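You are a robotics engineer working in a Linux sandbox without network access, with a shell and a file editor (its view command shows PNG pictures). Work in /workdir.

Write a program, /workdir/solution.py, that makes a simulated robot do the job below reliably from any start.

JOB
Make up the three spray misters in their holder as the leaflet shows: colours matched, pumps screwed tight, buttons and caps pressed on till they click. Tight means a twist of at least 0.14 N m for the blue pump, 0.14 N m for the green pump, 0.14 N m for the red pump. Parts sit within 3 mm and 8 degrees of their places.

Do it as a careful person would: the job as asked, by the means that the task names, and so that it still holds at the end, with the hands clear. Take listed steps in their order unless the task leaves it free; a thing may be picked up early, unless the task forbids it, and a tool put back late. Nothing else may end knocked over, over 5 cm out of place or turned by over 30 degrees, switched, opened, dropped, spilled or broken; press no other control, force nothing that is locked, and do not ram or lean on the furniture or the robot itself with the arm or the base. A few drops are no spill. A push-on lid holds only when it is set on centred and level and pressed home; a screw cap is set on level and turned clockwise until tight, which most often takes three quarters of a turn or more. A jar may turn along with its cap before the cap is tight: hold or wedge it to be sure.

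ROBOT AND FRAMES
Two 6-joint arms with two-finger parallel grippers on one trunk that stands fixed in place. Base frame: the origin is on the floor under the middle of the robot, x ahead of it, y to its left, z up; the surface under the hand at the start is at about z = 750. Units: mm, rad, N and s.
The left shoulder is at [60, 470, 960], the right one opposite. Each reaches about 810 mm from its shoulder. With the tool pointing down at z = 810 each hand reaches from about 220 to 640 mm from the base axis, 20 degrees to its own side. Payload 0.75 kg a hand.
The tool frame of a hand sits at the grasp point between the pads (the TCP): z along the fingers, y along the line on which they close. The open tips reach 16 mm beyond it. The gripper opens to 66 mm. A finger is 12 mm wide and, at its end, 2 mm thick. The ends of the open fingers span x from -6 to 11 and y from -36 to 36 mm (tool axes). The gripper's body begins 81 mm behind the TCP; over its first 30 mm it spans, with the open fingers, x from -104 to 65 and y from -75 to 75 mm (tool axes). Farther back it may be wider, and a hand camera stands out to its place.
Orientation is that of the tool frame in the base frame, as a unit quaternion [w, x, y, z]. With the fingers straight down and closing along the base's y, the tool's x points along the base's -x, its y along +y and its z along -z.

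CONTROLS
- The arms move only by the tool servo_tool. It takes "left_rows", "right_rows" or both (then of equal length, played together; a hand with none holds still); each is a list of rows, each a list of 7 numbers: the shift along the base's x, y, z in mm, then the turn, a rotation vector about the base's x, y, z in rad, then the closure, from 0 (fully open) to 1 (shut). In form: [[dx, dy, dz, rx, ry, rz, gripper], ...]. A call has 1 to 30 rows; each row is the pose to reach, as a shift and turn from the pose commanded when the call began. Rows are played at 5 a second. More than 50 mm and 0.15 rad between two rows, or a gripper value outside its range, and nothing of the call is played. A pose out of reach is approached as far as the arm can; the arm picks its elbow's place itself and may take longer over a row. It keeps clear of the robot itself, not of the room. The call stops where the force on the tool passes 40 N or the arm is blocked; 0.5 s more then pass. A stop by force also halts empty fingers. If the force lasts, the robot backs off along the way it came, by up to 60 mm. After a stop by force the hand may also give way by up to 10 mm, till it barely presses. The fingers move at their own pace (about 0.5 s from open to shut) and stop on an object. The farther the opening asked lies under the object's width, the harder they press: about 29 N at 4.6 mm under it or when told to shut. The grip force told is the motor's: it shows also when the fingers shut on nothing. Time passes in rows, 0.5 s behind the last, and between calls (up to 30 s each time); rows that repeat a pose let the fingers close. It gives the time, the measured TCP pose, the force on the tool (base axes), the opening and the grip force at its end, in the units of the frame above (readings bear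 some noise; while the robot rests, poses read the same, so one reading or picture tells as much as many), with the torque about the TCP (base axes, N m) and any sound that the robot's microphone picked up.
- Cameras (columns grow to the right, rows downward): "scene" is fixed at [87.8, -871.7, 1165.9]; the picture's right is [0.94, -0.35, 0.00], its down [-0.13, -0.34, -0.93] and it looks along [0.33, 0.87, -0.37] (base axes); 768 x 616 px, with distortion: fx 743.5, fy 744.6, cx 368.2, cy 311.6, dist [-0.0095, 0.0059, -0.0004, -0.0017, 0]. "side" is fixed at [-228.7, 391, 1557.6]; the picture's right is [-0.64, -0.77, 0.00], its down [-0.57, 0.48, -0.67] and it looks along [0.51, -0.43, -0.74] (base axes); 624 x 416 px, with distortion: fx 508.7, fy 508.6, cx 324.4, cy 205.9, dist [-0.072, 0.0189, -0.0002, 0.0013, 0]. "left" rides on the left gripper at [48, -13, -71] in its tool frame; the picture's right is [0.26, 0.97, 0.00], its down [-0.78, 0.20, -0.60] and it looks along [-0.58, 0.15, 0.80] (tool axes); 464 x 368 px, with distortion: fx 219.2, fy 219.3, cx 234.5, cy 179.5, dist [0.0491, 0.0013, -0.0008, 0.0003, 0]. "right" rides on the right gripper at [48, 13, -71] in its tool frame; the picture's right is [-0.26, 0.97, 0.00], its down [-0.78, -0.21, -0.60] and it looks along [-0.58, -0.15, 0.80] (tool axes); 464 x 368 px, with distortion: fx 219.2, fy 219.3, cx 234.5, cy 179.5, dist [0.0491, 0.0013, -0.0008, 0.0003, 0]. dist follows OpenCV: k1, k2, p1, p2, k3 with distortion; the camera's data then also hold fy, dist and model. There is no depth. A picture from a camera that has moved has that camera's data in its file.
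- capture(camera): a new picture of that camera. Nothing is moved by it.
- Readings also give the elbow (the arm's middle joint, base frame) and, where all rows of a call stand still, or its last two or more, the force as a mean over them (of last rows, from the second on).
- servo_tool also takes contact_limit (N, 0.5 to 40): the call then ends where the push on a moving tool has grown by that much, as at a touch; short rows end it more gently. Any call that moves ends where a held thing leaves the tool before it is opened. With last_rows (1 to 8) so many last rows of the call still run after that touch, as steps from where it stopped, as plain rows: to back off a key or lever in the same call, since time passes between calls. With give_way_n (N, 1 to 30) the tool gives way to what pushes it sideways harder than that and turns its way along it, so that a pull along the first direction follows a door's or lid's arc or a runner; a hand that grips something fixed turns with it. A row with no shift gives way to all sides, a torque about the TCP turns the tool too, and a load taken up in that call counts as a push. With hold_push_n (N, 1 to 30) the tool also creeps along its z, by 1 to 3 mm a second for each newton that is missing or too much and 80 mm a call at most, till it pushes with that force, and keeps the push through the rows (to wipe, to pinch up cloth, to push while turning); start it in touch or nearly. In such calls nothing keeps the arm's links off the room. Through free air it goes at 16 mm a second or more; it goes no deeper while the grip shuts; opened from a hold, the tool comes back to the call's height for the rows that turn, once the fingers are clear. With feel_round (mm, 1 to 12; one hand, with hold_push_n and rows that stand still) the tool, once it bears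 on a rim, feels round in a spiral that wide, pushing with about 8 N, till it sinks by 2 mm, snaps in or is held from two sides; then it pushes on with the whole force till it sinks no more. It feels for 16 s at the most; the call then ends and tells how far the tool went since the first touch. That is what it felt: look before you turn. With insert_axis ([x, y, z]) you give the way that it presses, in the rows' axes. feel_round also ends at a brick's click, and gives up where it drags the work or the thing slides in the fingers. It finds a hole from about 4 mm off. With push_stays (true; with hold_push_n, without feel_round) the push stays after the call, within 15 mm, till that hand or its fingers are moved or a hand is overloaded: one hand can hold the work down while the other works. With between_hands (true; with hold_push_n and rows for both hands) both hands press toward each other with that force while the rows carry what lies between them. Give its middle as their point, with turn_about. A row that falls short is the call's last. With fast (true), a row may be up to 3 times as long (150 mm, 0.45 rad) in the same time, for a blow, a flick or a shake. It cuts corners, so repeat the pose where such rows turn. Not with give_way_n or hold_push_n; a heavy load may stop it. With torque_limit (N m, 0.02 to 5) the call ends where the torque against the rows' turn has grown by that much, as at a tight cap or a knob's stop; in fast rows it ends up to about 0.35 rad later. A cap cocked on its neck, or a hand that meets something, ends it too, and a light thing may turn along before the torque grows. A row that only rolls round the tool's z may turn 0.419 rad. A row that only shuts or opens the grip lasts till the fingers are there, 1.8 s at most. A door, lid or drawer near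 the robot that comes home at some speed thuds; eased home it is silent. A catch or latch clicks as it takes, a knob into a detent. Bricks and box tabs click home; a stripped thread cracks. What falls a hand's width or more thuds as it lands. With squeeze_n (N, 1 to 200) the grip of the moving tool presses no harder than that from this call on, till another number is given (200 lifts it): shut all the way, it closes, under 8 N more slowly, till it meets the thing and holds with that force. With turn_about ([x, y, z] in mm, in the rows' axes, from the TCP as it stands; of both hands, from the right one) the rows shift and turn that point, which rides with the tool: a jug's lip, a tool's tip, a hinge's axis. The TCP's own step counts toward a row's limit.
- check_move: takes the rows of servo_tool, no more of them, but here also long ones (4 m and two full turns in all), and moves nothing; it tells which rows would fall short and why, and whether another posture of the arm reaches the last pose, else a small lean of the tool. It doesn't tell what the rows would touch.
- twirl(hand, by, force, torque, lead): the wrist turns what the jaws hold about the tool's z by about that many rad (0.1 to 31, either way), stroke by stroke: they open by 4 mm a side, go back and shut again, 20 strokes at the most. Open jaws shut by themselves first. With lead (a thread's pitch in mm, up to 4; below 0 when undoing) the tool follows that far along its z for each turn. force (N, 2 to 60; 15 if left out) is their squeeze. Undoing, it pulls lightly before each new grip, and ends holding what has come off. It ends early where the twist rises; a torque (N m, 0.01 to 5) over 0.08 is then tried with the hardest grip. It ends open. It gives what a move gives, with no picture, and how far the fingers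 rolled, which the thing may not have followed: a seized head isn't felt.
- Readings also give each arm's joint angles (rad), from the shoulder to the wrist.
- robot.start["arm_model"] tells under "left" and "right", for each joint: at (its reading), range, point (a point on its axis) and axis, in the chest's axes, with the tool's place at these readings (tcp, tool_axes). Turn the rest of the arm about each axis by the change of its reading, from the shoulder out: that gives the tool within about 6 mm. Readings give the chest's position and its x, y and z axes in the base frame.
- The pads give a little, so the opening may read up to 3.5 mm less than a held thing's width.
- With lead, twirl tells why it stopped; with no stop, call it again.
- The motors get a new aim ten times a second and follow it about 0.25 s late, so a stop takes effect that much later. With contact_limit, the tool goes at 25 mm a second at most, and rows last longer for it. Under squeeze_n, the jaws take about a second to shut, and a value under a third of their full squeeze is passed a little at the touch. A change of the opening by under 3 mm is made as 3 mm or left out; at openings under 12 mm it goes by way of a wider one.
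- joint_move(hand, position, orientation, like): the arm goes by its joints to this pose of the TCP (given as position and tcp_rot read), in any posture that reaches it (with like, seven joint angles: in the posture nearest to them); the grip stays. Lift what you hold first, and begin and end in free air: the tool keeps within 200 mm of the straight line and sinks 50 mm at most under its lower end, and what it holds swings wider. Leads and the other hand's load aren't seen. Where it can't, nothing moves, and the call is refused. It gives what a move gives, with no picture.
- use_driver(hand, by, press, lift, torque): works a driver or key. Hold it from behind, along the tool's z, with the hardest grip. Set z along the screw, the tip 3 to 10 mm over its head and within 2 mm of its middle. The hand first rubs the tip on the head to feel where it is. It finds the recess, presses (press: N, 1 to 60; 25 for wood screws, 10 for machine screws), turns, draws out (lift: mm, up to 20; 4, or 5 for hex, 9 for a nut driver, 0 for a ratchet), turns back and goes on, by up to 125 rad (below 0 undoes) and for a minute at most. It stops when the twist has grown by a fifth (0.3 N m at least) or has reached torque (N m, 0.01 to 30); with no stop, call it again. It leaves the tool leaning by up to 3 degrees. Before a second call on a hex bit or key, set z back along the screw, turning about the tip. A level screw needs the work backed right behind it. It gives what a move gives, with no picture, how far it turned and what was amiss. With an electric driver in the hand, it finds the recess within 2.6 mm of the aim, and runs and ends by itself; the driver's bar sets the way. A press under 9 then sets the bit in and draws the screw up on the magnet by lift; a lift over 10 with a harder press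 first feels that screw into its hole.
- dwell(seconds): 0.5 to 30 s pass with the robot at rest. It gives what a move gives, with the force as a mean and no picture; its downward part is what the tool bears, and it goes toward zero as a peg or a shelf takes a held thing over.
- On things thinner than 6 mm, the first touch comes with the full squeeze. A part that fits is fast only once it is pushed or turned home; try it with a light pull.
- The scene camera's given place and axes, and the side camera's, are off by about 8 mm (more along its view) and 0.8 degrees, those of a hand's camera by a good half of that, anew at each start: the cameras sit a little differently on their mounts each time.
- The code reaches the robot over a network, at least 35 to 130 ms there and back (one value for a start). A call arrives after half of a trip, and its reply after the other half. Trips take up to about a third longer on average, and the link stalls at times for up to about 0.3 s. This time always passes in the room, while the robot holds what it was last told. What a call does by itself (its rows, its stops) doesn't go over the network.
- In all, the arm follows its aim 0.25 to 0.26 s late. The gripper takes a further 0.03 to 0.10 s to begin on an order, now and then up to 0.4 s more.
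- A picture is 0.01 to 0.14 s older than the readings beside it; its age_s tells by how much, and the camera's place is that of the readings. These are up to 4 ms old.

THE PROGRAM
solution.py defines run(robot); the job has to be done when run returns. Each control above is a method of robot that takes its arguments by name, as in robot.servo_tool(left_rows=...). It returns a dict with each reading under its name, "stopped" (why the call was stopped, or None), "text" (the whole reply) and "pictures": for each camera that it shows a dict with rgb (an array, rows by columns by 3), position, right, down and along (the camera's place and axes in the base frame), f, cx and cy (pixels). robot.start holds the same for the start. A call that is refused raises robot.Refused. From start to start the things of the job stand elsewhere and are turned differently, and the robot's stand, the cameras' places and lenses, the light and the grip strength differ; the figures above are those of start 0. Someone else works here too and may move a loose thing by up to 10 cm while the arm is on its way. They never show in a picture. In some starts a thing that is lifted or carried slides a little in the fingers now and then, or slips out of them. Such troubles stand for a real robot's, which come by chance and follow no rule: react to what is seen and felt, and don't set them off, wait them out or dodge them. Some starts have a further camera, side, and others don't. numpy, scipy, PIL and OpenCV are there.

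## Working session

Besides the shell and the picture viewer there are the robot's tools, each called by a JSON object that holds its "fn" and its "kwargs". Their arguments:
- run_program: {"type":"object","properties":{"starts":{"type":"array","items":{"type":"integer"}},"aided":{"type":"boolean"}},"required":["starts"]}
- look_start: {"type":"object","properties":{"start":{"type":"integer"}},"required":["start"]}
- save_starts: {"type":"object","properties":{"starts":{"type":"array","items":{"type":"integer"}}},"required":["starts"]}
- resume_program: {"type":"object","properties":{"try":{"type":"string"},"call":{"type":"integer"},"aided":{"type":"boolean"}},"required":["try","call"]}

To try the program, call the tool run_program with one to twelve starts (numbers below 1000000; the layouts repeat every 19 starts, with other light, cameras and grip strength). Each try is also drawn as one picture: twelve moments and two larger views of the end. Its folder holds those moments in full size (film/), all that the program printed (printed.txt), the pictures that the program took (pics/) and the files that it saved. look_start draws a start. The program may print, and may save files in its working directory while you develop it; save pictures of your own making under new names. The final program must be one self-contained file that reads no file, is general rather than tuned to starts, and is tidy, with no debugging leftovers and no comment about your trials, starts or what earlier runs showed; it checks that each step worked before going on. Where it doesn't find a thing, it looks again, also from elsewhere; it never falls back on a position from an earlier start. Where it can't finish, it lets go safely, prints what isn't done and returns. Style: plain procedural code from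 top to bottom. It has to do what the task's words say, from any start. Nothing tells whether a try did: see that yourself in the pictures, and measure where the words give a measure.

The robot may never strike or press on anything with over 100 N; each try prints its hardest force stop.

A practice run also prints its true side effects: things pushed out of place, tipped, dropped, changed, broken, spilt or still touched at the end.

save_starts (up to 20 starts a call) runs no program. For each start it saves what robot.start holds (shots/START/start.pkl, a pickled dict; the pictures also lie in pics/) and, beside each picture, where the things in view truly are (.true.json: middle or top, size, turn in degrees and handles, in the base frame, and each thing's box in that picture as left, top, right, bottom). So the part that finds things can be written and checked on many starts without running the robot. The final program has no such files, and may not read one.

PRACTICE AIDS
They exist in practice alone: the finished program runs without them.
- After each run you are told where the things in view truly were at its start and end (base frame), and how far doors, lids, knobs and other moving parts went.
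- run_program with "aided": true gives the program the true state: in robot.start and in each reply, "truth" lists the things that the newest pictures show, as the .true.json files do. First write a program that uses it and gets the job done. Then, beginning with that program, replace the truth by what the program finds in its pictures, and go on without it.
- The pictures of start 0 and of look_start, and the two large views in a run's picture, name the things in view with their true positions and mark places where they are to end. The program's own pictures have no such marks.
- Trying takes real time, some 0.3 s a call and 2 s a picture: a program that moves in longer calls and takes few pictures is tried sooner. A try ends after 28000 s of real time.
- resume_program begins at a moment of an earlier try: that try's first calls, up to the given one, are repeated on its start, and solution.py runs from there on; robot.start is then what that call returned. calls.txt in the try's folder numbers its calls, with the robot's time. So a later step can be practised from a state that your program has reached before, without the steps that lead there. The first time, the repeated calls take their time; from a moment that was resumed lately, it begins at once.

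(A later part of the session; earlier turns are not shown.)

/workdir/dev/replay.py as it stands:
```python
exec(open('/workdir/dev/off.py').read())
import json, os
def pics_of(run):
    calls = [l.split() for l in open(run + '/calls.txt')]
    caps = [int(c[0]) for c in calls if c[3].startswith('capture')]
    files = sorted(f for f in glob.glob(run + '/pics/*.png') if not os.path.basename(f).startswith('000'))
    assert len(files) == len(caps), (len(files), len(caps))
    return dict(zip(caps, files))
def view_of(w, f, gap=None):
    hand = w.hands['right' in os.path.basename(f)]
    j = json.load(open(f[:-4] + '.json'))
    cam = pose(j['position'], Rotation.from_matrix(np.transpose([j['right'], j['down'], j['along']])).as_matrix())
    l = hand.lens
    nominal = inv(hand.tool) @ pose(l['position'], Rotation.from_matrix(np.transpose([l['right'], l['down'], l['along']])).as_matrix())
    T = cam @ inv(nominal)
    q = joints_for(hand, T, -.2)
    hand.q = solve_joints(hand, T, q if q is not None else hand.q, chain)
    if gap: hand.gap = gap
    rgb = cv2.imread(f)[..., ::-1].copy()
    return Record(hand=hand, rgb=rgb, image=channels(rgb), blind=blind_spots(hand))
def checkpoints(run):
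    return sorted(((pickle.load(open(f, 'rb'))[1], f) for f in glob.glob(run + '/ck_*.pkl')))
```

View /tmp/m.jpg

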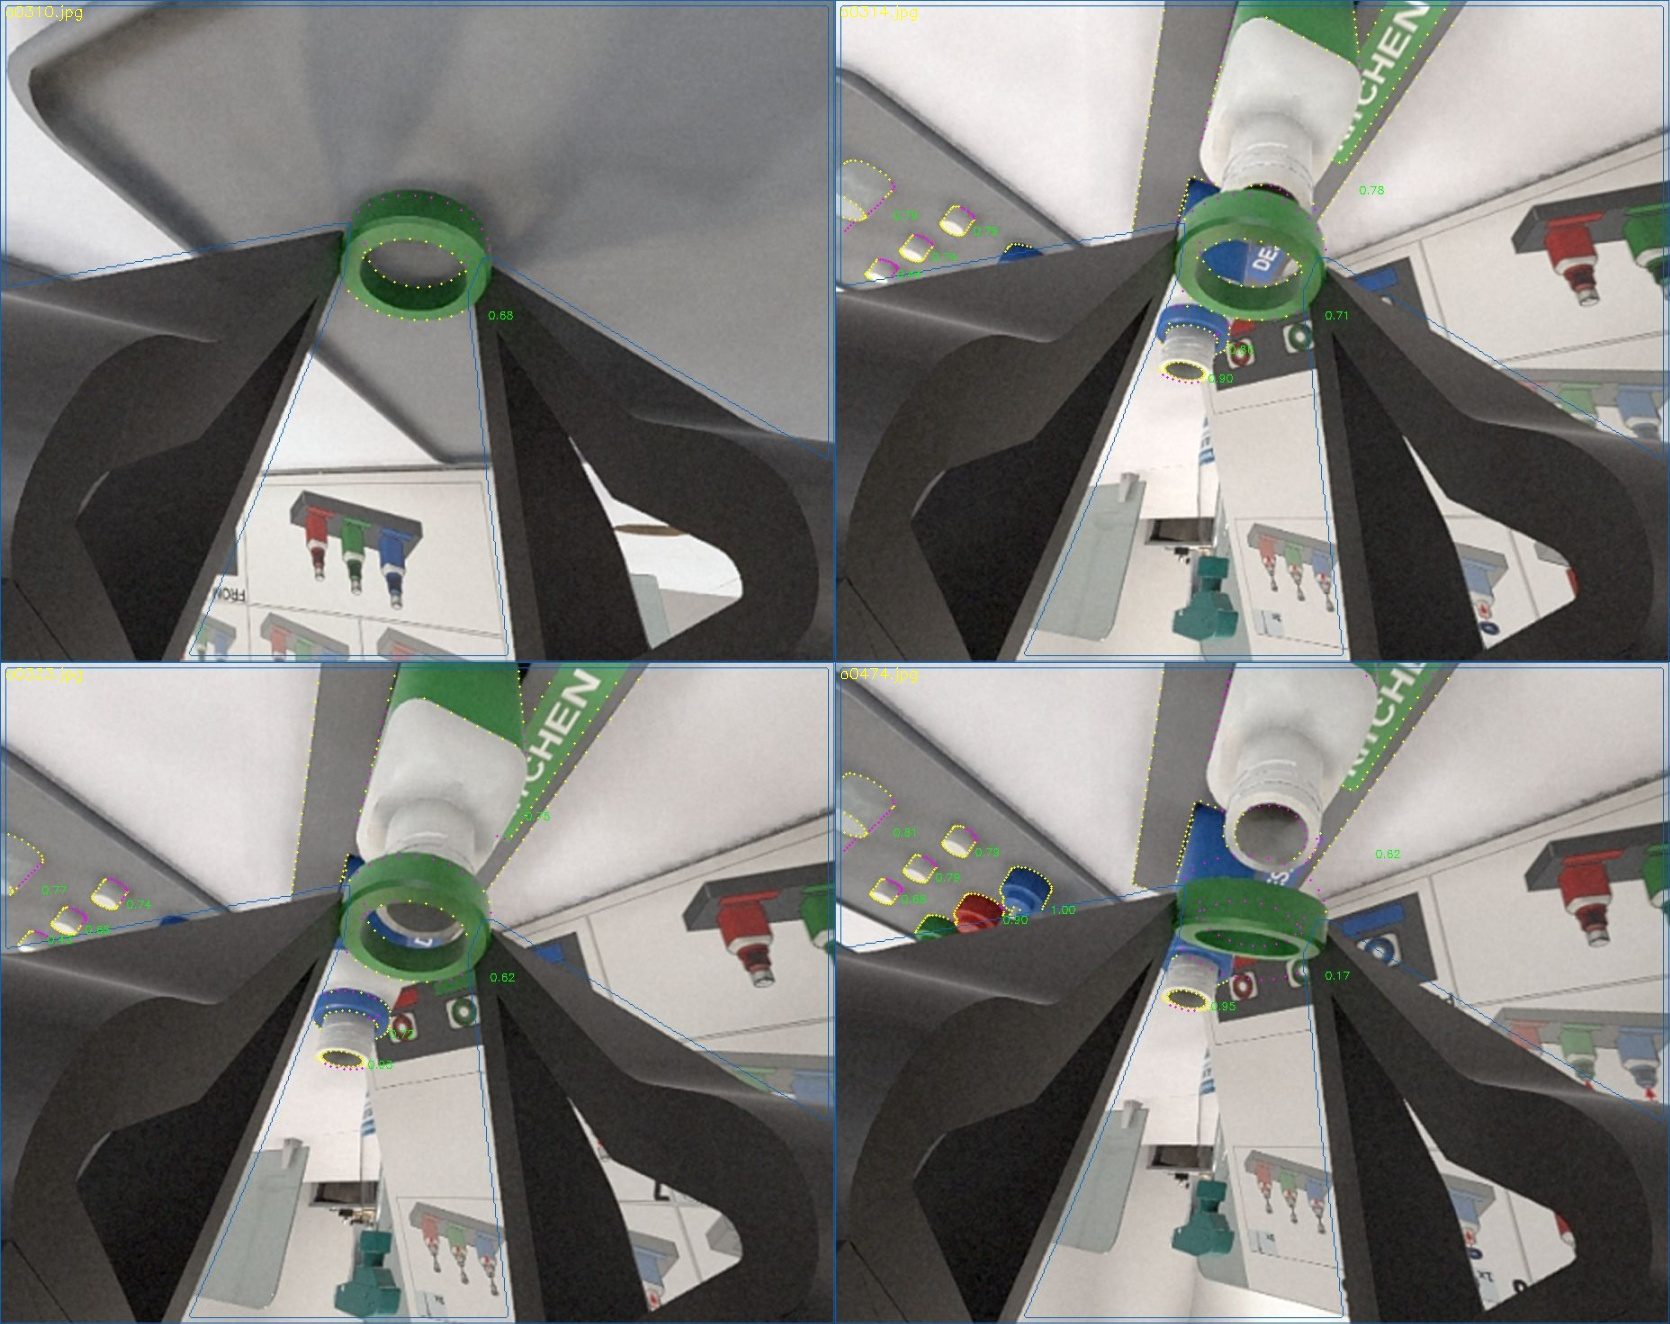

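```bash
cd /workdir; grep -n "DRUMS =" -A3 src_v1/a_geo.py; ls shots | head -30; ls shots/0 shots/0/pics; python - <<'E'
import json,glob
f=sorted(glob.glob('/workdir/shots/0/pics/*.true.json'))
for g in f[:4]:
    j=json.load(open(g)); 
    for t in (j['things'] if isinstance(j,dict) else j)[:20]: print(g[-20:], {k:v for k,v in t.items() if k not in ('box',)})
    break
E
```

```text
22:DRUMS = dict(bottle=[(12., 94., 120.)], ring=[(17.75, 0., 7.3)], tube=[(2.2, 0., 96.), (7.4, 96., 112.5), (11.5, 112.5, 114.5)],
23-             pump=[(15., 0., 18.2), (10.1, 18.2, 26.8), (2., 26.8, 36.7)], button=[(6.8, 0., 14.5)], cap=[(11., 0., 29.)])
24-BORE = dict(bottle=9.15, ring=12.6, tube=6.25)
25-
0
1
10
11
12
13
14
15
16
17
18
2
3
4
5
6
7
8
9
shots/0:
pics
start.pkl

shots/0/pics:
000_left.json
000_left.png
000_left.true.json
000_right.json
000_right.png
000_right.true.json
000_scene.json
000_scene.png
000_scene.true.json
000_side.json
000_side.png
000_side.true.json
s/000_left.true.json {'name': 'bottle holder', 'centre': [334.0, -25.0, 767.0], 'size': [310.0, 100.0, 34.0], 'yaw': -71.0, 'tilt': 0, 'foot_top_z': [750.0, 784.0]}
s/000_left.true.json {'name': 'blue bottle', 'centre': [417.0, 226.0, 814.0], 'size': [48.0, 38.0, 120.0], 'yaw': -85.0, 'tilt': 0, 'foot_top_z': [754.0, 874.0]}
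s/000_left.true.json {'name': 'blue neck ring', 'centre': [322.0, 308.0, 758.0], 'size': [36.0, 36.0, 9.0], 'yaw': -93.0, 'tilt': 0, 'foot_top_z': [754.0, 763.0]}
s/000_left.true.json {'name': 'dip tube', 'centre': [437.0, -297.0, 818.0], 'size': [23.0, 23.0, 115.0], 'yaw': -89.0, 'tilt': 0, 'foot_top_z': [760.0, 875.0]}
s/000_left.true.json {'name': 'green bottle', 'centre': [426.0, 378.0, 814.0], 'size': [48.0, 38.0, 120.0], 'yaw': -99.0, 'tilt': 0, 'foot_top_z': [754.0, 874.0]}
s/000_left.true.json {'name': 'green neck ring', 'centre': [318.0, 238.0, 758.0], 'size': [36.0, 36.0, 9.0], 'yaw': -93.0, 'tilt': 0, 'foot_top_z': [754.0, 763.0]}
s/000_left.true.json {'name': 'dip tube', 'centre': [439.0, -357.0, 818.0], 'size': [23.0, 23.0, 115.0], 'yaw': -89.0, 'tilt': 0, 'foot_top_z': [760.0, 875.0]}
s/000_left.true.json {'name': 'red bottle', 'centre': [422.0, 302.0, 814.0], 'size': [48.0, 38.0, 120.0], 'yaw': -90.0, 'tilt': 0, 'foot_top_z': [754.0, 874.0]}
s/000_left.true.json {'name': 'red neck ring', 'centre': [326.0, 378.0, 758.0], 'size': [36.0, 36.0, 9.0], 'yaw': -93.0, 'tilt': 0, 'foot_top_z': [754.0, 763.0]}
s/000_left.true.json {'name': 'dip tube', 'centre': [440.0, -417.0, 818.0], 'size': [23.0, 23.0, 115.0], 'yaw': -89.0, 'tilt': 0, 'foot_top_z': [760.0, 875.0]}
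s/000_left.true.json {'name': 'blue pump', 'centre': [382.0, -289.0, 772.0], 'size': [30.0, 30.0, 37.0], 'yaw': -89.0, 'tilt': 0, 'foot_top_z': [754.0, 791.0]}
s/000_left.true.json {'name': 'spray button', 'centre': [334.0, -290.0, 761.0], 'size': [14.0, 14.0, 15.0], 'yaw': -89.0, 'tilt': 0, 'foot_top_z': [754.0, 769.0]}
s/000_left.true.json {'name': 'dust cap', 'centre': [290.0, -313.0, 769.0], 'size': [24.0, 24.0, 30.0], 'yaw': -89.0, 'tilt': 0, 'foot_top_z': [754.0, 783.0]}
s/000_left.true.json {'name': 'green pump', 'centre': [385.0, -428.0, 772.0], 'size': [30.0, 30.0, 37.0], 'yaw': -89.0, 'tilt': 0, 'foot_top_z': [754.0, 791.0]}
s/000_left.true.json {'name': 'spray button', 'centre': [335.0, -350.0, 761.0], 'size': [14.0, 14.0, 15.0], 'yaw': -89.0, 'tilt': 0, 'foot_top_z': [754.0, 769.0]}
s/000_left.true.json {'name': 'dust cap', 'centre': [292.0, -373.0, 769.0], 'size': [24.0, 24.0, 30.0], 'yaw': -89.0, 'tilt': 0, 'foot_top_z': [754.0, 783.0]}
```

```bash
cd /workdir; cat dev/off.py; cat > /tmp/z.py <<'E'
exec(open('/workdir/dev/replay.py').read())
out=[]
for run,n in (('017_start2',310),('017_start2',314),('017_start2',474),('017_start27',447),('017_start7',401),('017_start3',331)):
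    p=pics_of('/workdir/runs/'+run); n=min(p,key=lambda k:abs(k-n))
    im=cv2.imread(p[n])[85:205,170:300]
    out.append(cv2.resize((255*(im/255)**.7).astype('uint8'),None,fx=4.5,fy=4.5,interpolation=cv2.INTER_CUBIC))
cv2.imwrite('/tmp/m.png',np.vstack([np.hstack(out[:3]),np.hstack(out[3:])]))
E
python /tmp/z.py
```

```text
import pickle,sys,glob
src=''.join(open(f).read() for f in sorted(glob.glob('/workdir/src/[a-z]_*.py')))+open('/workdir/dev/common.py').read()
exec(src)
class Fake:
    Refused=Exception
    def __init__(s,i): s.start=pickle.load(open(f'/workdir/shots/{i}/start.pkl','rb'))
```

View /tmp/m.png

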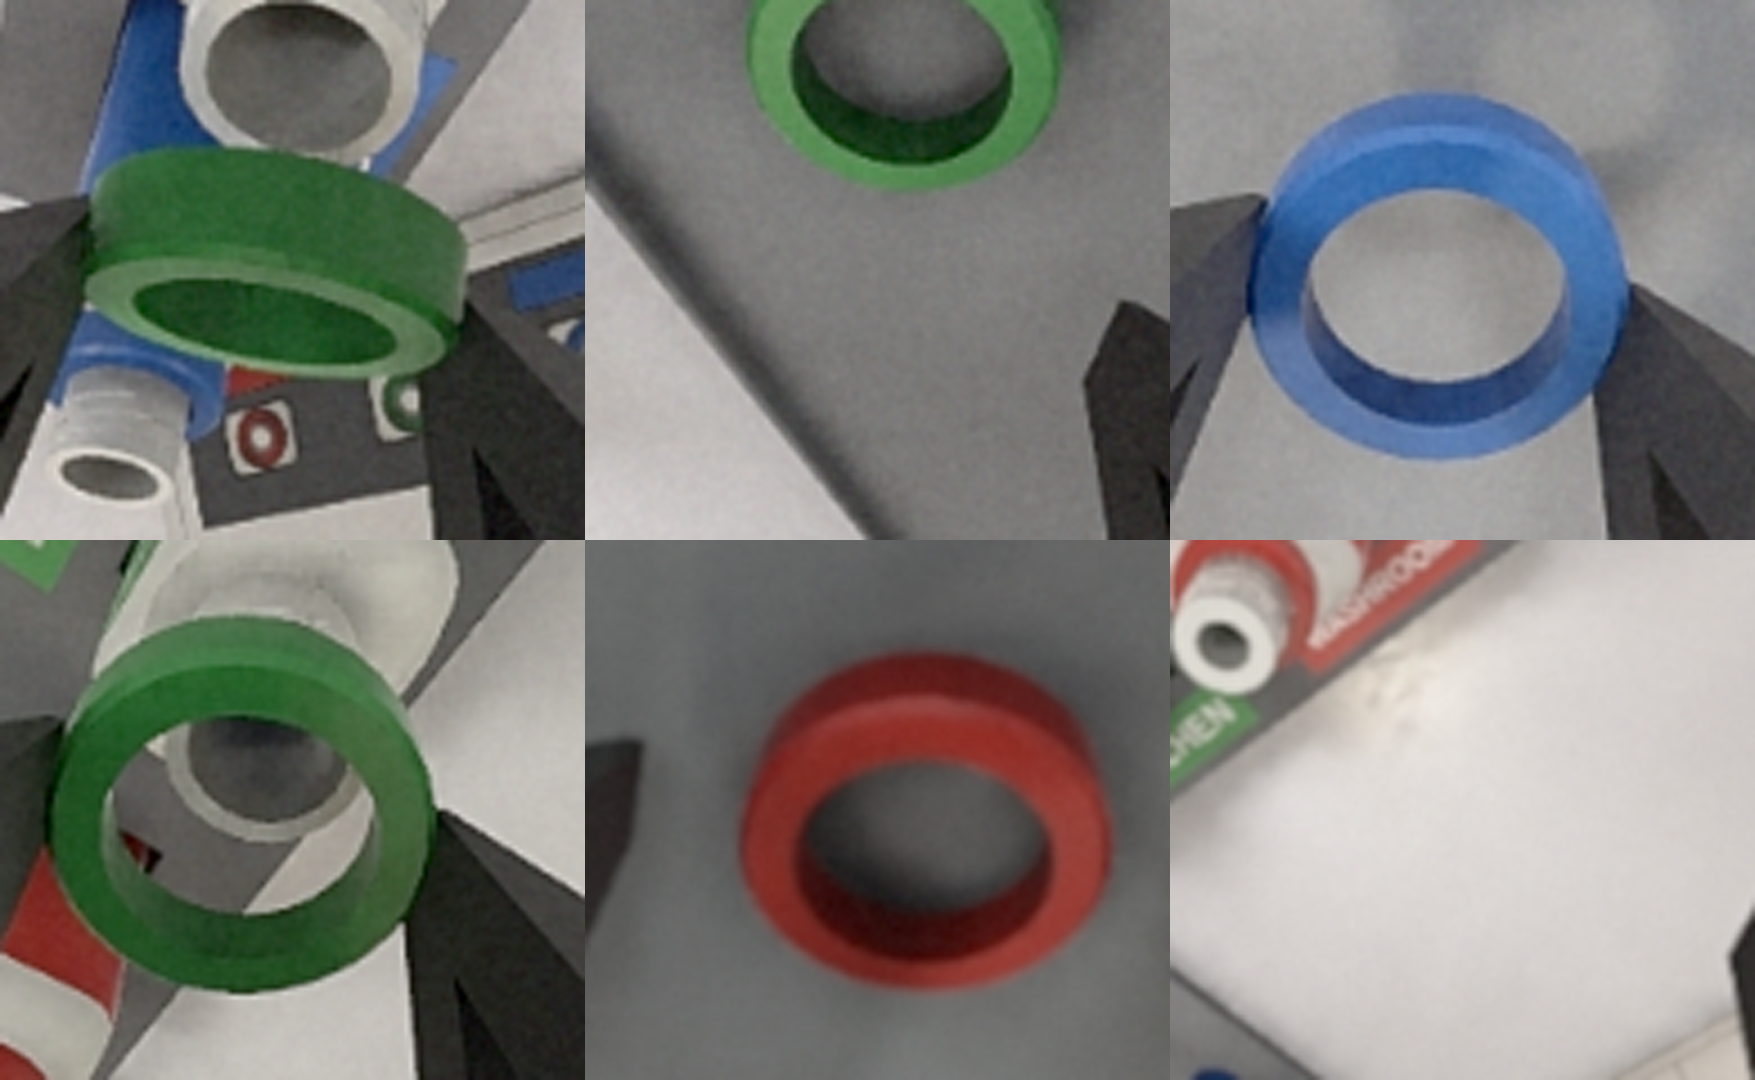

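```bash
cd /workdir; ls runs/017_start2/pics | sed -n '10,20p'; for s in 1 32; do echo == $s; grep -v -e " look " -e CHECKP -e "  step" -e "gap [0-9]" -e DRAGGING runs/017_start$s/log.txt | cut -c1-170 | awk '/plan pum/{f=1} f' | head -62; done
```

```text
004_right.png
006_right.json
006_right.png
009_right.json
009_right.png
011_right.json
011_right.png
014_right.json
014_right.png
018_left.json
018_left.png
== 1
[785] plan pumR 0 right [366.1  20. ]
[821] LOWERED pumR 6.5 [1.7 3.1 8.7]
[825] SEATED pumR 0.3 5.5 ([435.0, -249.0, 772.0], -92.0, 0, [754.0, 791.0])
[843] TWIRL left t: 899.5 fingers rolled: 4.992 strokes: 3 [  0.1  -0.  108.8] [-5.5 -2.7  1. ] resync [ 2.4 -1.8 -2.5 -1.8  0.5  0.7] miss [ 1.3 -1.4  8.1  0.3 -1.3  0.3
[858] TWIRL left t: 951.8 fingers rolled: 4.992 strokes: 3 [  0.    0.  106.3] [-4.4 -1.4  0.9] resync [ 0.3 -1.7 -4.3 -1.1 -0.1 -0. ] miss [ 0.8 -0.9  0.4  1.  -0.9  0. 
[870] STOPPED twirl the grip shut on nothing | t: 1026.3 fingers rolled: 3.613 strokes: 3 stopped: the grip shut on nothing
[873] TWIRL left t: 1026.3 fingers rolled: 3.613 strokes: 3 stopped: the grip shut on nothing [  0.    0.1 104.1] [-0.7 -7.8 -9.1] resync [ 0.1 -1.6 -0.7 -0.6 -0.1  0.3] 
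[887] STOPPED twirl the twist at the wrist rose to the torque asked for | t: 1055.5 fingers rolled: 0.506 strokes: 2 stopped: the twist at the wrist rose to the torque as
[890] TWIRL left t: 1055.5 fingers rolled: 0.506 strokes: 2 stopped: the twist at the wrist rose to the torque asked for [ -0.    0.2 104.6] [-0.1 -0.7  0.3] resync [ 0.1
[903] STOPPED twirl the twist at the wrist rose to the torque asked for | t: 1082.8 fingers rolled: 0.489 strokes: 2 stopped: the twist at the wrist rose to the torque as
[906] TWIRL left t: 1082.8 fingers rolled: 0.489 strokes: 2 stopped: the twist at the wrist rose to the torque asked for [ -0.1   0.3 104.5] [-0.2 -0.2 -0.6] resync [-1.1
[906] plan pumG 1 right [11.3  0. ]
[953] LOWERED pumG 4.9 [3.7 4.6 8.4]
[957] SEATED pumG 0.2 6.7 ([373.0, -10.0, 892.0], -42.0, 0, [874.0, 911.0])
[974] TWIRL right t: 1197.6 fingers rolled: 4.992 strokes: 4 [  0.2   0.1 109.7] [-4.7  2.5 -6.2] resync [  0.1   0.6 -13.1   0.2   0.7   0.8] miss [ 3.4 -2.3 -9.3 -1.6 -
[989] TWIRL right t: 1250.4 fingers rolled: 4.992 strokes: 3 [  0.3   0.  106.9] [-1.2 -2.5 -8.9] resync [ 0.7 -0.7  8.1  0.   0.4  1.2] miss [ -0.5  -2.7 -13.3  -2.1  -0
[998] STOPPED twirl the twist at the wrist rose to the torque asked for | t: 1289.4 fingers rolled: 3.386 strokes: 4 stopped: the twist at the wrist rose to the torque as
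[1001] TWIRL right t: 1289.4 fingers rolled: 3.386 strokes: 4 stopped: the twist at the wrist rose to the torque asked for [  0.2   0.1 106. ] [-1.7  1.7  1.6] resync [ 0
[1010] STOPPED twirl the twist at the wrist rose to the torque asked for | t: 1313.0 fingers rolled: 0.419 strokes: 2 stopped: the twist at the wrist rose to the torque a
[1013] TWIRL right t: 1313.0 fingers rolled: 0.419 strokes: 2 stopped: the twist at the wrist rose to the torque asked for [  0.2   0.  105.5] [-2.1 -0.3  2.4] resync [ 1
[1013] plan pumB 2 right [359.7   0. ]
[1049] LOWERED pumB 5.5 [ 1.1  2.1 10.5]
[1054] SEATED pumB 0.4 5.7 ([411.0, -102.0, 892.0], -48.0, 0, [874.0, 911.0])
[1071] TWIRL right t: 1400.9 fingers rolled: 4.992 strokes: 3 [  0.4   0.6 109.5] [-1.2 -2.3  1.2] resync [ 1.6  1.  -0.8  0.2 -0.4  0.2] miss [ 1.6  1.3  8.1  0.2 -0.5 -
[1087] TWIRL right t: 1450.5 fingers rolled: 4.992 strokes: 5 [  0.4   0.6 106.8] [-2.6  0.4 -0.2] resync [ 0.8  0.2 -1.   0.  -0.3  0.3] miss [ 2.1 -0.5  4.4 -0.3 -0.7 -
[1101] STOPPED twirl the twist at the wrist rose to the torque asked for | t: 1517.7 fingers rolled: 3.386 strokes: 4 stopped: the twist at the wrist rose to the torque a
[1104] TWIRL right t: 1517.7 fingers rolled: 3.386 strokes: 4 stopped: the twist at the wrist rose to the torque asked for [  0.4   0.6 106. ] [5.1 1.1 6. ] resync [-0.6 
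[1117] STOPPED twirl the twist at the wrist rose to the torque asked for | t: 1544.4 fingers rolled: 0.209 strokes: 2 stopped: the twist at the wrist rose to the torque a
[1120] TWIRL right t: 1544.4 fingers rolled: 0.209 strokes: 2 stopped: the twist at the wrist rose to the torque asked for [  0.3   0.5 106.2] [-1.2 -0.9 -3.1] resync [-1
[1120] plan but 0 right [40.8 20. ]
[1165] SOUND ['heard: snap']
[1165] LOWERED but 0.9 [3.  4.7 4.8]
[1168] SEATED but 1.2 0.6 ([333.0, 82.0, 905.0], -76.0, 0, [898.0, 913.0])
[1168] plan but 1 right [361.9   0. ]
[1200] LOWERED but 9.1 [5.4 6.8 8.3]
[1213] LOWERED but 10.5 [3.6 6.8 9.8]
[1225] LOWERED but 10.9 [ 5.1  6.9 10. ]
[1234] LOWERED but 11.0 [6.7 9.2 8.1]
[1248] LOWERED but 5.1 [5.1 8.5 8.4]
[1249] SOUND ['heard: snap']
[1253] TRUTH green bottle [373. -10. 822.] 1 -> [372. -11. 842.] 2
[1253] TRUTH dip tube [373. -10. 828.] 1 -> [373. -11. 847.] 2
[1253] SETBACK green button it does not go onto its seat
[1257] LOWERED but 26.1 [ 4.7  6.9 13.6]
[1260] LOWERED but 26.3 [ 1.6  4.2 13.1]
[1263] LOWERED but 26.4 [ 3.7  7.1 14.5]
[1266] LOWERED but 26.6 [ 0.7  2.3 12.2]
[1269] LOWERED but 26.5 [ 3.6  7.9 14.6]
[1271] SETBACK green button it does not go onto its seat
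[1277] LOWERED but 26.3 [ 5.6  6.3 16.6]
[1280] LOWERED but 27.0 [ 5.5  7.  12.5]
[1283] LOWERED but 27.2 [ 5.5  6.7 12.1]
[1286] LOWERED but 27.3 [ 6.8  5.8 13. ]
[1289] LOWERED but 27.5 [ 5.9  7.  13.4]
[1291] SETBACK green button it does not go onto its seat
[1295] LOWERED but 26.7 [ 5.1  4.9 12.6]
[1298] LOWERED but 26.9 [ 5.9  5.8 11.6]
[1301] LOWERED but 27.2 [ 5.3  6.5 10.5]
[1304] LOWERED but 27.6 [ 5.8  7.3 11.9]
[1307] LOWERED but 27.6 [ 6.6  8.1 10. ]
[1309] SETBACK green button it does not go onto its seat
[1313] LOWERED but 27.0 [6.9 5.4 9.8]
== 32
[2348] plan pumB 2 right [366.5  30. ]
[2393] LOWERED pumB 6.3 [3.4 9.5 7.8]
[2399] SEATED pumB 0.5 6.0 ([309.0, 152.0, 892.0], -24.0, 0, [874.0, 911.0])
[2419] TWIRL left t: 2583.4 fingers rolled: 4.992 strokes: 5 [  0.1   0.7 109.7] [-1.6 -1.5 -4.2] resync [ -0.1  -0.9  -2.9   2.3   0.  -28. ] miss [ -0.7   1.3   1.   -0
[2433] TWIRL left t: 2631.5 fingers rolled: 4.992 strokes: 3 [  0.2   0.7 107.7] [-7.9  0.2 -1.4] resync [ 1.7 -1.8  0.3 -0.8  0.1  0.6] miss [ -0.5  -0.   -1.1  -0.1  -2
[2448] TWIRL left t: 2692.2 fingers rolled: 4.992 strokes: 3 [  0.2   0.8 106.2] [ -4.7  -0.  -20.7] resync [ 0.8 -2.6 -2.  -1.  -0.1  0.5] miss [  1.3   0.9  -4.7   0.1 
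[2460] STOPPED twirl the twist at the wrist rose to the torque asked for | t: 2738.0 fingers rolled: 1.396 strokes: 3 stopped: the twist at the wrist rose to the torque a
[2463] TWIRL left t: 2738.0 fingers rolled: 1.396 strokes: 3 stopped: the twist at the wrist rose to the torque asked for [  0.2   0.7 105.7] [ 0.9 -1.  -1.3] resync [-0.
[2475] STOPPED twirl the twist at the wrist rose to the torque asked for | t: 2776.8 fingers rolled: 1.449 strokes: 4 stopped: the twist at the wrist rose to the torque a
[2478] TWIRL left t: 2776.8 fingers rolled: 1.449 strokes: 4 stopped: the twist at the wrist rose to the torque asked for [  0.2   0.7 105.5] [3.8 0.  0.1] resync [ 0.5 -
[2478] DRAG left [321.9  58.6 -81.4] [311.9  48.6 -81.4] 2 2 [152.   44.2] [ 3.  5. 98.]
[2507] HOLDER [321.8  58.5 -81.6] ([318.0, 52.0, 767.0], -82.0, 0, [750.0, 784.0])
[2507] DRAG left [321.8  58.5 -81.6] [311.8  48.5 -81.6] 2 2 [152.   44.2] [ 3.  5. 98.]
[2539] HOLDER [323.7  58.5 -82.7] ([320.0, 52.0, 767.0], -83.0, 0, [750.0, 784.0])
[2539] DRAG left [323.7  58.5 -82.7] [313.7  48.5 -82.7] 2 2 [153.   45.2] [ 3.  5. 98.]
[2570] HOLDER [325.1  57.1 -84.9] ([321.0, 51.0, 767.0], -85.0, 0, [750.0, 784.0])
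[2570] DRAG left [325.1  57.1 -84.9] [315.1  47.1 -79.2] 2 2 [153.5  43. ] [ 3.  5. 98.]
[2599] HOLDER [325.2  56.9 -84.9] ([321.0, 51.0, 767.0], -85.0, 0, [750.0, 784.0])
[2599] DRAG left [325.2  56.9 -84.9] [315.2  46.9 -79.2] 2 2 [153.4  42.9] [ 3.  5. 98.]
[2628] HOLDER [324.9  56.8 -84.9] ([321.0, 51.0, 767.0], -85.0, 0, [750.0, 784.0])
[2628] DRAG left [324.9  56.8 -84.9] [314.9  46.8 -79.2] 2 2 [153.3  42.8] [ 3.  5. 98.]
[2659] HOLDER [325.1  56.9 -84.9] ([321.0, 51.0, 767.0], -85.0, 0, [750.0, 784.0])
[2659] plan pumG 1 right [21.2 10. ]
[2704] LOWERED pumG 5.7 [3.2 6.7 8.4]
[2709] SEATED pumG 0.4 5.8 ([326.0, 52.0, 892.0], -39.0, 0, [874.0, 911.0])
[2727] TWIRL left t: 3096.0 fingers rolled: 4.992 strokes: 6 [  0.3   0.3 109.1] [ 0.5  0.6 -2.1] resync [-1.  -1.9 -3.6 -0.7  0.3 -4.5] miss [  1.9   0.3   2.6   0.8  -0
[2741] STOPPED twirl the arm has no room for the strokes | t: 3146.4 fingers rolled: 3.281 strokes: 5 stopped: the arm has no room for the strokes
[2744] TWIRL left t: 3146.4 fingers rolled: 3.281 strokes: 5 stopped: the arm has no room for the strokes [  0.3   0.3 107.5] [-2.   1.7 -0.2] resync [ 0.2  0.4 -7.  -0.3
[2762] TWIRL left t: 3187.3 fingers rolled: 4.992 strokes: 3 [  0.3   0.4 105.5] [-0.7  1.2 -2.9] resync [ 2.7 -1.1 -0.5 -0.9 -0.1  0.7] miss [  3.6   1.1   6.9   0.5  -0
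[2774] STOPPED twirl the twist at the wrist rose to the torque asked for | t: 3217.5 fingers rolled: 0.332 strokes: 2 stopped: the twist at the wrist rose to the torque a
[2777] TWIRL left t: 3217.5 fingers rolled: 0.332 strokes: 2 stopped: the twist at the wrist rose to the torque asked for [  0.3   0.4 105.5] [ 0.3 -1.1 -0.4] resync [ 0.
[2791] STOPPED twirl the twist at the wrist rose to the torque asked for | t: 3248.8 fingers rolled: 0.75 strokes: 2 stopped: the twist at the wrist rose to the torque as
[2794] TWIRL left t: 3248.8 fingers rolled: 0.75 strokes: 2 stopped: the twist at the wrist rose to the torque asked for [  0.4   0.4 105.5] [ 3.9  0.7 -2.4] resync [ 0.3
[2794] DRAG left [324.9  56.7 -85. ] [314.9  46.7 -79.2] 2 2 [153.3  42.7] [ 3.  5. 98.]
[2823] HOLDER [324.9  56.6 -84.9] ([321.0, 51.0, 767.0], -85.0, 0, [750.0, 784.0])
[2823] DRAG left [324.9  56.6 -84.9] [314.9  46.6 -79.1] 2 2 [153.2  42.6] [ 3.  5. 98.]
[2852] HOLDER [325.   56.2 -85. ] ([321.0, 51.0, 767.0], -85.0, 0, [750.0, 784.0])
[2852] DRAG left [325.   56.2 -85. ] [315.   46.2 -79.2] 2 2 [153.1  42.5] [ 3.  5. 98.]
[2883] HOLDER [325.2  56.2 -85. ] ([321.0, 51.0, 767.0], -85.0, 0, [750.0, 784.0])
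[2883] DRAG left [325.2  56.2 -85. ] [315.2  46.2 -79.3] 2 2 [153.1  42.5] [ 3.  5. 98.]
[2912] HOLDER [322.8  84.1 -85.2] ([321.0, 51.0, 767.0], -85.0, 0, [750.0, 784.0])
[2912] DRAG left [322.8  84.1 -85.2] [312.8  44.1 -79.5] 5 5 [168.1  40.9] [ 3.  5. 98.]
[2944] HOLDER [324.7  57.  -84.9] ([321.0, 51.0, 767.0], -85.0, 0, [750.0, 784.0])
[2944] DRAG left [324.7  57.  -84.9] [314.7  47.  -79.2] 2 2 [153.4  42.8] [ 3.  5. 98.]
[2974] HOLDER [325.2  56.6 -85.1] ([321.0, 51.0, 767.0], -85.0, 0, [750.0, 784.0])
[2974] plan pumR 0 right [359.3   0. ]
[3003] LOWERED pumR 14.4 [2.5 4.4 8.6]
[3031] LOWERED pumR 4.9 [1.6 3.8 9.7]
[3036] SEATED pumR 0.6 6.3 ([327.0, 51.0, 886.0], -40.0, 0, [868.0, 905.0])
[3054] TWIRL right t: 3560.8 fingers rolled: 4.992 strokes: 5 [ -0.2   0.7 110.2] [-7.5 -1.9 -4.5] resync [ -0.7  -2.7 -25.1   0.1  -1.3   0.1] miss [ 3.7 -5.4 -8.1 -1.4 
[3071] TWIRL right t: 3599.4 fingers rolled: 4.992 strokes: 3 [ -0.2   0.7 107.2] [-7.7 -0.3 -1.7] resync [ 0.3  0.6 -0.3  0.1 -0.1  0. ] miss [ 1.8 -6.8 -8.1 -1.4 -0.1 -
[3083] STOPPED twirl the twist at the wrist rose to the torque asked for | t: 3644.2 fingers rolled: 3.159 strokes: 4 stopped: the twist at the wrist rose to the torque a
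[3086] TWIRL right t: 3644.2 fingers rolled: 3.159 strokes: 4 stopped: the twist at the wrist rose to the torque asked for [ -0.1   0.6 105.7] [-6.6 -2.6 -3.5] resync [ 1
[3099] STOPPED twirl the twist at the wrist rose to the torque asked for | t: 3676.8 fingers rolled: 0.89 strokes: 2 stopped: the twist at the wrist rose to the torque as
[3102] TWIRL right t: 3676.8 fingers rolled: 0.89 strokes: 2 stopped: the twist at the wrist rose to the torque asked for [ -0.1   0.6 106.1] [-7.7  2.2 -0.6] resync [ 1.
[3102] DRAG left [325.3  56.4 -85.1] [315.3  46.4 -79.4] 2 2 [153.2  42.7] [ 3.  5. 98.]
[3130] HOLDER [325.   56.5 -85. ] ([321.0, 51.0, 767.0], -85.0, 0, [750.0, 784.0])
[3130] DRAG left [325.   56.5 -85. ] [315.   46.5 -79.2] 2 2 [153.2  42.6] [ 3.  5. 98.]
[3161] HOLDER [325.3  56.2 -85. ] ([321.0, 51.0, 767.0], -85.0, 0, [750.0, 784.0])
[3161] DRAG left [325.3  56.2 -85. ] [315.3  46.2 -79.3] 2 2 [153.1  42.5] [ 3.  5. 98.]
[3191] HOLDER [325.6  56.4 -85.2] ([321.0, 51.0, 767.0], -85.0, 0, [750.0, 784.0])
[3191] DRAG left [325.6  56.4 -85.2] [315.6  46.4 -79.5] 2 2 [153.4  42.9] [ 3.  5. 98.]
```

```bash
cd /workdir; f(){ grep -v -e " look " -e CHECKP -e "  step" -e "gap [0-9]" -e DRAGGING runs/017_start$1/log.txt | cut -c1-150; }; f 32 | awk '/plan but/{f=1} f' | head -24; echo ...; f 32 | grep -e LOWERED -e TRUTH -e SETB | head -40; echo == 14;  f 14 | grep -v -e "TRUTH.*bottle.*822.\] 0" | head -90
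```

```text
[3282] plan but 2 right [39.8 30. ]
[3296] SETBACK blue button it has been moved
[3298] DRAG left [325.2  56.6 -85.1] [315.2  46.6 -79.3] 2 2 [153.4  42.8] [ 3.  5. 98.]
[3328] HOLDER [325.7  56.8 -85.2] ([321.0, 51.0, 767.0], -85.0, 0, [750.0, 784.0])
[3328] DRAG left [325.7  56.8 -85.2] [315.7  46.8 -79.5] 2 2 [153.6  43.1] [ 3.  5. 98.]
[3357] HOLDER [325.6  56.6 -85.1] ([321.0, 51.0, 767.0], -85.0, 0, [750.0, 784.0])
[3357] DRAG left [325.6  56.6 -85.1] [315.6  46.6 -79.3] 2 2 [153.4  42.9] [ 3.  5. 98.]
[3387] HOLDER [325.6  56.4 -85.1] ([321.0, 51.0, 767.0], -85.0, 0, [750.0, 784.0])
[3387] DRAG left [325.6  56.4 -85.1] [315.6  46.4 -79.3] 2 2 [153.3  42.8] [ 3.  5. 98.]
[3416] HOLDER [325.5  56.4 -85. ] ([321.0, 51.0, 767.0], -85.0, 0, [750.0, 784.0])
[3416] DRAG left [325.5  56.4 -85. ] [315.5  46.4 -79.3] 2 2 [153.3  42.7] [ 3.  5. 98.]
[3448] HOLDER [325.4  56.7 -85. ] ([321.0, 51.0, 767.0], -85.0, 0, [750.0, 784.0])
[3448] DRAG left [325.4  56.7 -85. ] [315.4  46.7 -79.3] 2 2 [153.4  42.9] [ 3.  5. 98.]
[3478] HOLDER [325.7  56.7 -85. ] ([321.0, 51.0, 767.0], -85.0, 0, [750.0, 784.0])
[3478] plan but 2 right [33.4 30. ]
[3514] LOWERED but 8.0 [ 4.  11.6  8.2]
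[3522] TRUTH spray button [320. 155. 912.] 3 -> [317. 212. 924.] 20
[3548] LOWERED but 2.8 [1.4 7.  6.9]
[3575] PRESSED -1.3 [ 2.7 10.4 26.3]
[3594] TRUTH spray button [320. 160. 927.] 16 -> [318. 152. 918.] 29
[3608] LOWERED but 5.2 [2.7 6.7 9.3]
[3611] TRUTH spray button [317. 154. 912.] 29 -> [329. 192. 943.] 9
[3636] LOWERED but 9.0 [-0.4  1.6  9.1]
[3670] LOWERED but 4.4 [-0.3  0.7  8.2]
...
[355] LOWERED botR -0.5 [ 1.3 -3.1  0.7]
[358] TRUTH red bottle [357. -13. 844.] 2 -> [359. -13. 822.] 0
[540] LOWERED botG 0.2 [ 0.1 -1.1  1.2]
[543] TRUTH green bottle [351.  83. 845.] 1 -> [351.  83. 822.] 0
[765] LOWERED botB 0.6 [ 1.1 -0.3  1.9]
[768] TRUTH blue bottle [350. 170. 846.] 1 -> [350. 172. 822.] 0
[994] LOWERED rinR 1.5 [ 2.8 -3.4  4.3]
[1212] LOWERED rinG 24.6 [ 0.8 -1.3  8.4]
[1243] LOWERED rinG 0.6 [-1.2  1.   1.8]
[1471] LOWERED rinB 0.8 [0.  0.1 2.5]
[1677] TRUTH dip tube [ 527. -234.  818.] 0 -> [ 530. -235.  927.] 2
[1697] LOWERED tub 7.6 [-3.4 -7.9  0.5]
[1700] TRUTH dip tube [316. 151. 941.] 2 -> [315. 154. 827.] 0
[1931] LOWERED tub 7.0 [2.6 2.2 2.5]
[1934] TRUTH dip tube [325.  53. 931.] 3 -> [325.  54. 827.] 0
[2164] LOWERED tub 7.9 [ 0.1 -0.6  2.9]
[2167] TRUTH dip tube [336. -48. 939.] 3 -> [337. -45. 827.] 0
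[2393] LOWERED pumB 6.3 [3.4 9.5 7.8]
[2704] LOWERED pumG 5.7 [3.2 6.7 8.4]
[3003] LOWERED pumR 14.4 [2.5 4.4 8.6]
[3031] LOWERED pumR 4.9 [1.6 3.8 9.7]
[3296] SETBACK blue button it has been moved
[3514] LOWERED but 8.0 [ 4.  11.6  8.2]
[3522] TRUTH spray button [320. 155. 912.] 3 -> [317. 212. 924.] 20
[3548] LOWERED but 2.8 [1.4 7.  6.9]
[3594] TRUTH spray button [320. 160. 927.] 16 -> [318. 152. 918.] 29
[3608] LOWERED but 5.2 [2.7 6.7 9.3]
[3611] TRUTH spray button [317. 154. 912.] 29 -> [329. 192. 943.] 9
[3636] LOWERED but 9.0 [-0.4  1.6  9.1]
[3670] LOWERED but 4.4 [-0.3  0.7  8.2]
[3675] SETBACK blue button it does not go onto its seat
[3678] TRUTH spray button [318. 145. 924.] 12 -> [323. 201. 983.] 30
[3696] TRUTH spray button [323. 201. 983.] 30 -> [318. 145. 926.] 43
[3698] LOWERED but 18.4 [0.4 2.1 2.2]
[3704] TRUTH spray button [318. 145. 926.] 43 -> [276. 200. 949.] 13
[3733] LOWERED but 2.9 [-5.  -4.8  8.7]
[3763] SETBACK blue button stopped in row 20 (right hand): the force on the tool passed its limit at 54 N (the readings are from after the stop); the 
[3767] TRUTH bottle holder [321.  51. 767.] 0 -> [322.  66. 767.] 0
[3767] TRUTH blue bottle [318. 151. 822.] 0 -> [315. 169. 824.] 5
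[3767] TRUTH blue neck ring [318. 151. 860.] 0 -> [315. 173. 862.] 5
== 14
[11] FOUND hol[415,-101]8/0 pumR[433,-458]6/0 pumB[425,-387]7/0 pumG[441,-529]2/0 tub[480,-391]3/0 tub[488,-452]2/0 tub[495,-513]2/0 cap[348,-541]2/0 
[22] FOUND hol[413,-101]12/0 pumR[433,-458]6/0 pumB[424,-387]7/0 pumG[441,-529]2/0 tub[480,-390]3/0 tub[487,-451]2/0 tub[494,-512]2/0 cap[348,-541]2/0
[22] DRAG right [ 413.3 -100.8 -101. ] [ 393.3 -130.8  -83.8] 4 4 [267.1  19.8] [-3.  37.8 36. ]
[44] HOLDER [ 391.4 -121.9  -95.4] ([387.0, -119.0, 767.0], -96.0, 0, [750.0, 784.0])
[47] plan botR 2 left [-35.1  10. ]
[88] LOWERED botR -1.5 [ 4.6 -7.6 -0.2]
[91] plan botR 0 right [52.5  0. ]
[137] LOWERED botR 0.6 [1.4 1.8 2.9]
[140] SEATED botR 0.2 -0.1 ([382.0, -219.0, 822.0], -95.0, 0, [762.0, 882.0])
[140] plan botG 2 left [-26.8  10. ]
[182] LOWERED botG -0.4 [ 4.7 -8.3  0.3]
[185] plan botG 1 right [52.5  0. ]
[228] LOWERED botG -0.2 [1.2 1.2 1.7]
[231] SEATED botG 0.2 0.2 ([392.0, -120.0, 822.0], -94.0, 0, [762.0, 882.0])
[231] plan botB 2 left [-42.1  10. ]
[277] LOWERED botB -1.0 [ 3.9 -4.7  1.2]
[280] SEATED botB 0.4 0.1 ([402.0, -20.0, 822.0], -96.0, 0, [762.0, 882.0])
[280] plan rinR 2 left [-35.1  10. ]
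[331] LOWERED rinR 1.5 [ 1.7 -2.9  4.9]
[334] plan rinR 0 right [52.3  0. ]
[382] LOWERED rinR 1.6 [1.  1.1 2.1]
[385] SEATED rinR 0.3 1.2 ([383.0, -219.0, 860.0], -127.0, 0, [856.0, 865.0])
[385] plan rinG 2 left [-50.1  10. ]
[416] LOWERED rinG 24.5 [ 3.9 -4.6 10.3]
[438] LOWERED rinG 26.2 [-0.7 -0.5  8.2]
[465] LOWERED rinG 23.6 [-0.2 -0.5 10.1]
[492] LOWERED rinG 23.5 [ 1.3 -2.6  9.5]
[518] LOWERED rinG 23.1 [ 0.9 -0.8 10.6]
[523] SETBACK green ring it does not go onto its seat
[541] SETBACK green ring its seat is out of reach with this grip
[543] plan rinG 2 left [-50.  10.]
[575] LOWERED rinG 23.6 [ 2.8 -5.7  8.5]
[606] LOWERED rinG 1.6 [ 2.2 -2.4  0.6]
[609] plan rinG 1 right [52.3  0. ]
[654] LOWERED rinG 1.1 [1.2 1.1 1.8]
[657] SEATED rinG 0.6 0.9 ([392.0, -119.0, 860.0], -107.0, 0, [856.0, 865.0])
[662] plan rinB 2 left [-43.5  10. ]
[690] LOWERED rinB 25.1 [ 4.4 -6.9  9.7]
[717] LOWERED rinB 24.7 [-1.8  2.   9.4]
[742] LOWERED rinB 24.4 [ 0.7 -0.9  9.9]
[771] LOWERED rinB 1.6 [-2.   4.5  1.7]
[774] SEATED rinB 0.7 1.0 ([403.0, -22.0, 860.0], -95.0, 0, [856.0, 865.0])
[774] plan tub 2 right [10.4 10. ]
[825] LOWERED tub 8.0 [2.7 3.2 1.2]
[828] TRUTH dip tube [404. -21. 941.] 2 -> [403. -22. 827.] 0
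[828] SEATED tub 0.0 -0.0 ([403.0, -22.0, 827.0], -42.0, 0, [770.0, 885.0])
[828] plan tub 1 right [2.2 0. ]
[881] LOWERED tub 7.9 [1.5 0.5 2.4]
[884] TRUTH dip tube [ 394. -120.  937.] 1 -> [ 392. -120.  827.] 0
[884] SEATED tub 0.0 0.0 ([392.0, -120.0, 827.0], -42.0, 0, [770.0, 885.0])
[884] plan tub 0 right [-5.8  0. ]
[938] LOWERED tub 7.6 [-5.2 -3.7  0. ]
[941] TRUTH dip tube [ 382. -221.  941.] 1 -> [ 382. -219.  827.] 0
[941] SEATED tub 0.0 -0.2 ([382.0, -219.0, 827.0], -32.0, 0, [770.0, 885.0])
[941] plan pumB 2 right [12.5  0. ]
[979] LOWERED pumB 14.0 [-5.9 -6.3  8.9]
[1009] LOWERED pumB 5.9 [4.1 6.5 8.5]
[1013] SEATED pumB 0.3 5.1 ([403.0, -19.0, 892.0], -52.0, 0, [874.0, 911.0])
[1032] TWIRL right t: 1096.2 fingers rolled: 3.927 strokes: 5 [ -0.2   0.4 108.6] [ -0.9  -2.2 -23.8] resync [-1.3 -0.8 -9.5  0.4  0.7  4.2] miss [  0
[1034] STOPPED twirl the grip shut on nothing | t: 1131.6 fingers rolled: 2.775 strokes: 3 stopped: the grip shut on nothing
[1037] TWIRL right t: 1131.6 fingers rolled: 2.775 strokes: 3 stopped: the grip shut on nothing [ -0.2   0.4 108.4] [ -1.4  -0.7 -11.8] resync [ 0.3  
[1046] STOPPED twirl the arm has no room for the strokes | t: 1199.9 fingers rolled: 3.299 strokes: 5 stopped: the arm has no room for the strokes
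[1049] TRUTH dip tube [403. -21. 827.] 0 -> [383. -25. 835.] 11
[1049] TWIRL right t: 1199.9 fingers rolled: 3.299 strokes: 5 stopped: the arm has no room for the strokes [ -0.1   0.3 108.3] [ -0.8  -0.1 -18.9] res
[1052] SETBACK blue pump it has been moved
[1060] SETBACK blue pump it is not to be seen on its seat
[1104] SETBACK blue pump it is not to be found
[1148] SETBACK blue pump it is not to be found
[1192] SETBACK blue pump it is not to be found
[1236] SETBACK blue pump it is not to be found
[1280] SETBACK blue pump it is not to be found
```

```bash
cd /workdir; ls runs/017_start2/pics | sed -n '100,108p'; ls runs/017_start2/pics | wc -l; ls runs/017_start2 | grep -v "^o0" | grep -v "^o1"; head -c 900 runs/017_start2/pics/$(ls runs/017_start2/pics | sed -n '101p'); echo; sed -n '20,26p' runs/017_start2/calls.txt | cut -c1-200; du -sh runs; df -h /workdir | tail -1
```

```text
1133_left.png
1136_left.json
1136_left.png
1147_left.json
1147_left.png
114_right.json
114_right.png
1150_left.json
1150_left.png
444
calls.txt
ck_bottle0.pkl
ck_bottle1.pkl
ck_bottle2.pkl
ck_ring1.pkl
ck_ring2.pkl
ck_survey.pkl
film
film.png
log.txt
pics
printed.txt
solution.py
survey_left.pkl
survey_right.pkl
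{"position": [359.2, 18.6, 943.5], "right": [0.6226, 0.7754, -0.1052], "down": [0.4238, -0.2212, 0.8783], "along": [0.6578, -0.5914, -0.4664], "f": 219.2, "cx": 234.5, "cy": 179.5, "fy": 219.3, "dist": [0.0491, 0.0013, -0.0008, 0.0003, 0], "model": "radial", "age_s": 0.022}
20 33.3 s capture
21 35.8 s servo_tool
22 35.9 s capture
23 43.0 s servo_tool
24 43.1 s capture
25 46.2 s servo_tool
26 46.4 s capture
2.2G	runs
/dev/vda        252G  4.1G   78G   5% /
```

```bash
cd /workdir; awk -F'[][]' '$2>=47 && $2<=135' runs/017_start12/log.txt | cut -c1-200 | head -70
```

```text
[47] look l [398.5   2.3 841.9] hol:0.73 but:0.85 cap:0.85 
[47] HOLDER [444.8  -0.4  72.5] ([445.0, 0.0, 767.0], 73.0, 0, [750.0, 784.0])
[47] DRAG right [444.8  -0.4  72.5] [334.8 -60.4  72.5] 14 14 [424.2   0. ] [ 3.  37.8 36. ]
[50] look r [399.    7.7 915.4] hol:0.33 botB:0.27 rinG:0.07 
[52] look r [398.5   1.1 925. ] hol:0.86 botB:0.94 rinG:0.87 
[52] DRAG left [448.2   1.8  72.4] [328.2 -58.2  72.4] 14 14 [427.7   0. ] [-3.  37.8 36. ]
[55] look l [ 439.4  109.1 1017.3] hol:0.65 
[57]    step [ -26.4  -97.1 -231.5] drop 8.0 went -0.0 behind 13.6 F [-7.3  8.1 -2.9]
[58]    step [ -26.3  -97.1 -231.5] drop 8.0 went 0.0 behind 20.4 F [-8.7  7.3 -2.4]
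[58] SETBACK holder something is in the way of the hand
[60] DRAG left [448.    1.9  72.4] [328.  -58.1  72.4] 14 14 [427.2   0. ] [-3.  37.8 36. ]
[62] look l [ 454.8  139.4 1090.5] hol:0.65 
[67]    step [ -29.7  -90.8 -271.8] drop 8.0 went 1.1 behind 12.5 F [-0.3  7.7  6.3]
[68]    step [ -33.1  -89.1 -270.8] drop 8.0 went 1.5 behind 17.8 F [1.9 5.6 8.8]
[68] SETBACK holder something is in the way of the hand
[70] DRAG left [448.    1.8  72.4] [328.  -58.2  72.4] 14 14 [427.3   0. ] [-3.  37.8 36. ]
[72] look l [ 447.8  102.5 1053.3] hol:0.48 
[74] look l [ 428.    83.8 1057.6] hol:0.27 
[76] look l [ 430.5   88.  1050. ] hol:0.34 
[78] look l [ 429.6   94.1 1069.5] hol:0.36 
[80] look l [ 427.1   98.4 1076.4] hol:0.35 
[82] look l [ 427.5   98.7 1076.8] hol:0.36 
[85] look l [ 424.8  105.5 1061.3] hol:0.43 
[87] look l [ 418.1   83.1 1075.9] hol:0.34 
[89] look l [ 418.4   82.  1075.5] hol:0.29 
[92] look r [398.2   0.7 910.3] hol:0.79 botB:0.49 rinG:0.77 
[92] DRAG left [452.    5.4  72.5] [332.  -64.6  72.5] 15 15 [429.9   0. ] [-3.  37.8 36. ]
[95] look l [ 418.5   82.  1076.6] hol:0.25 
[97] look l [ 418.3   82.4 1077.3] hol:0.23 
[99] look l [ 417.2   86.2 1084. ] hol:0.27 
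[101] look l [ 416.1   85.8 1084.1] hol:0.31 
[103] look l [ 413.8   88.4 1089.3] hol:0.30 
[106] look l [ 413.9   88.6 1089.6] hol:0.31 
[109] look l [ 381.   171.5 1062.8] hol:0.97 botB:0.97 rinG:1.00 
[109] DRAG left [448.4   3.1  72.5] [328.4 -56.9  72.5] 14 14 [426.1   0. ] [-3.  37.8 36. ]
[111] look l [ 354.5   83.5 1077. ] hol:0.51 
[113] look l [ 350.7   87.8 1183.2]  
[115] look l [ 351.5   87.3 1176.3]  
[117] look l [ 350.1   89.4 1178.7]  
[119] look l [ 345.3   93.4 1192.7]  
[122] look l [ 336.1  106.4 1172.7]  
[125] look l [ 327.5  179.8 1149.8] botB:0.98 rinG:1.00 
[127] look l [ 274.2   65.4 1205.1]  
[129] look l [ 274.    65.3 1206.2]  
[133] look r [398.7   1.5 909.7] hol:0.89 botB:0.74 rinG:0.80 
[133] DRAG left [449.8   4.   72.4] [329.8 -56.   72.4] 14 14 [427.4   0.1] [-3.  37.8 36. ]
```

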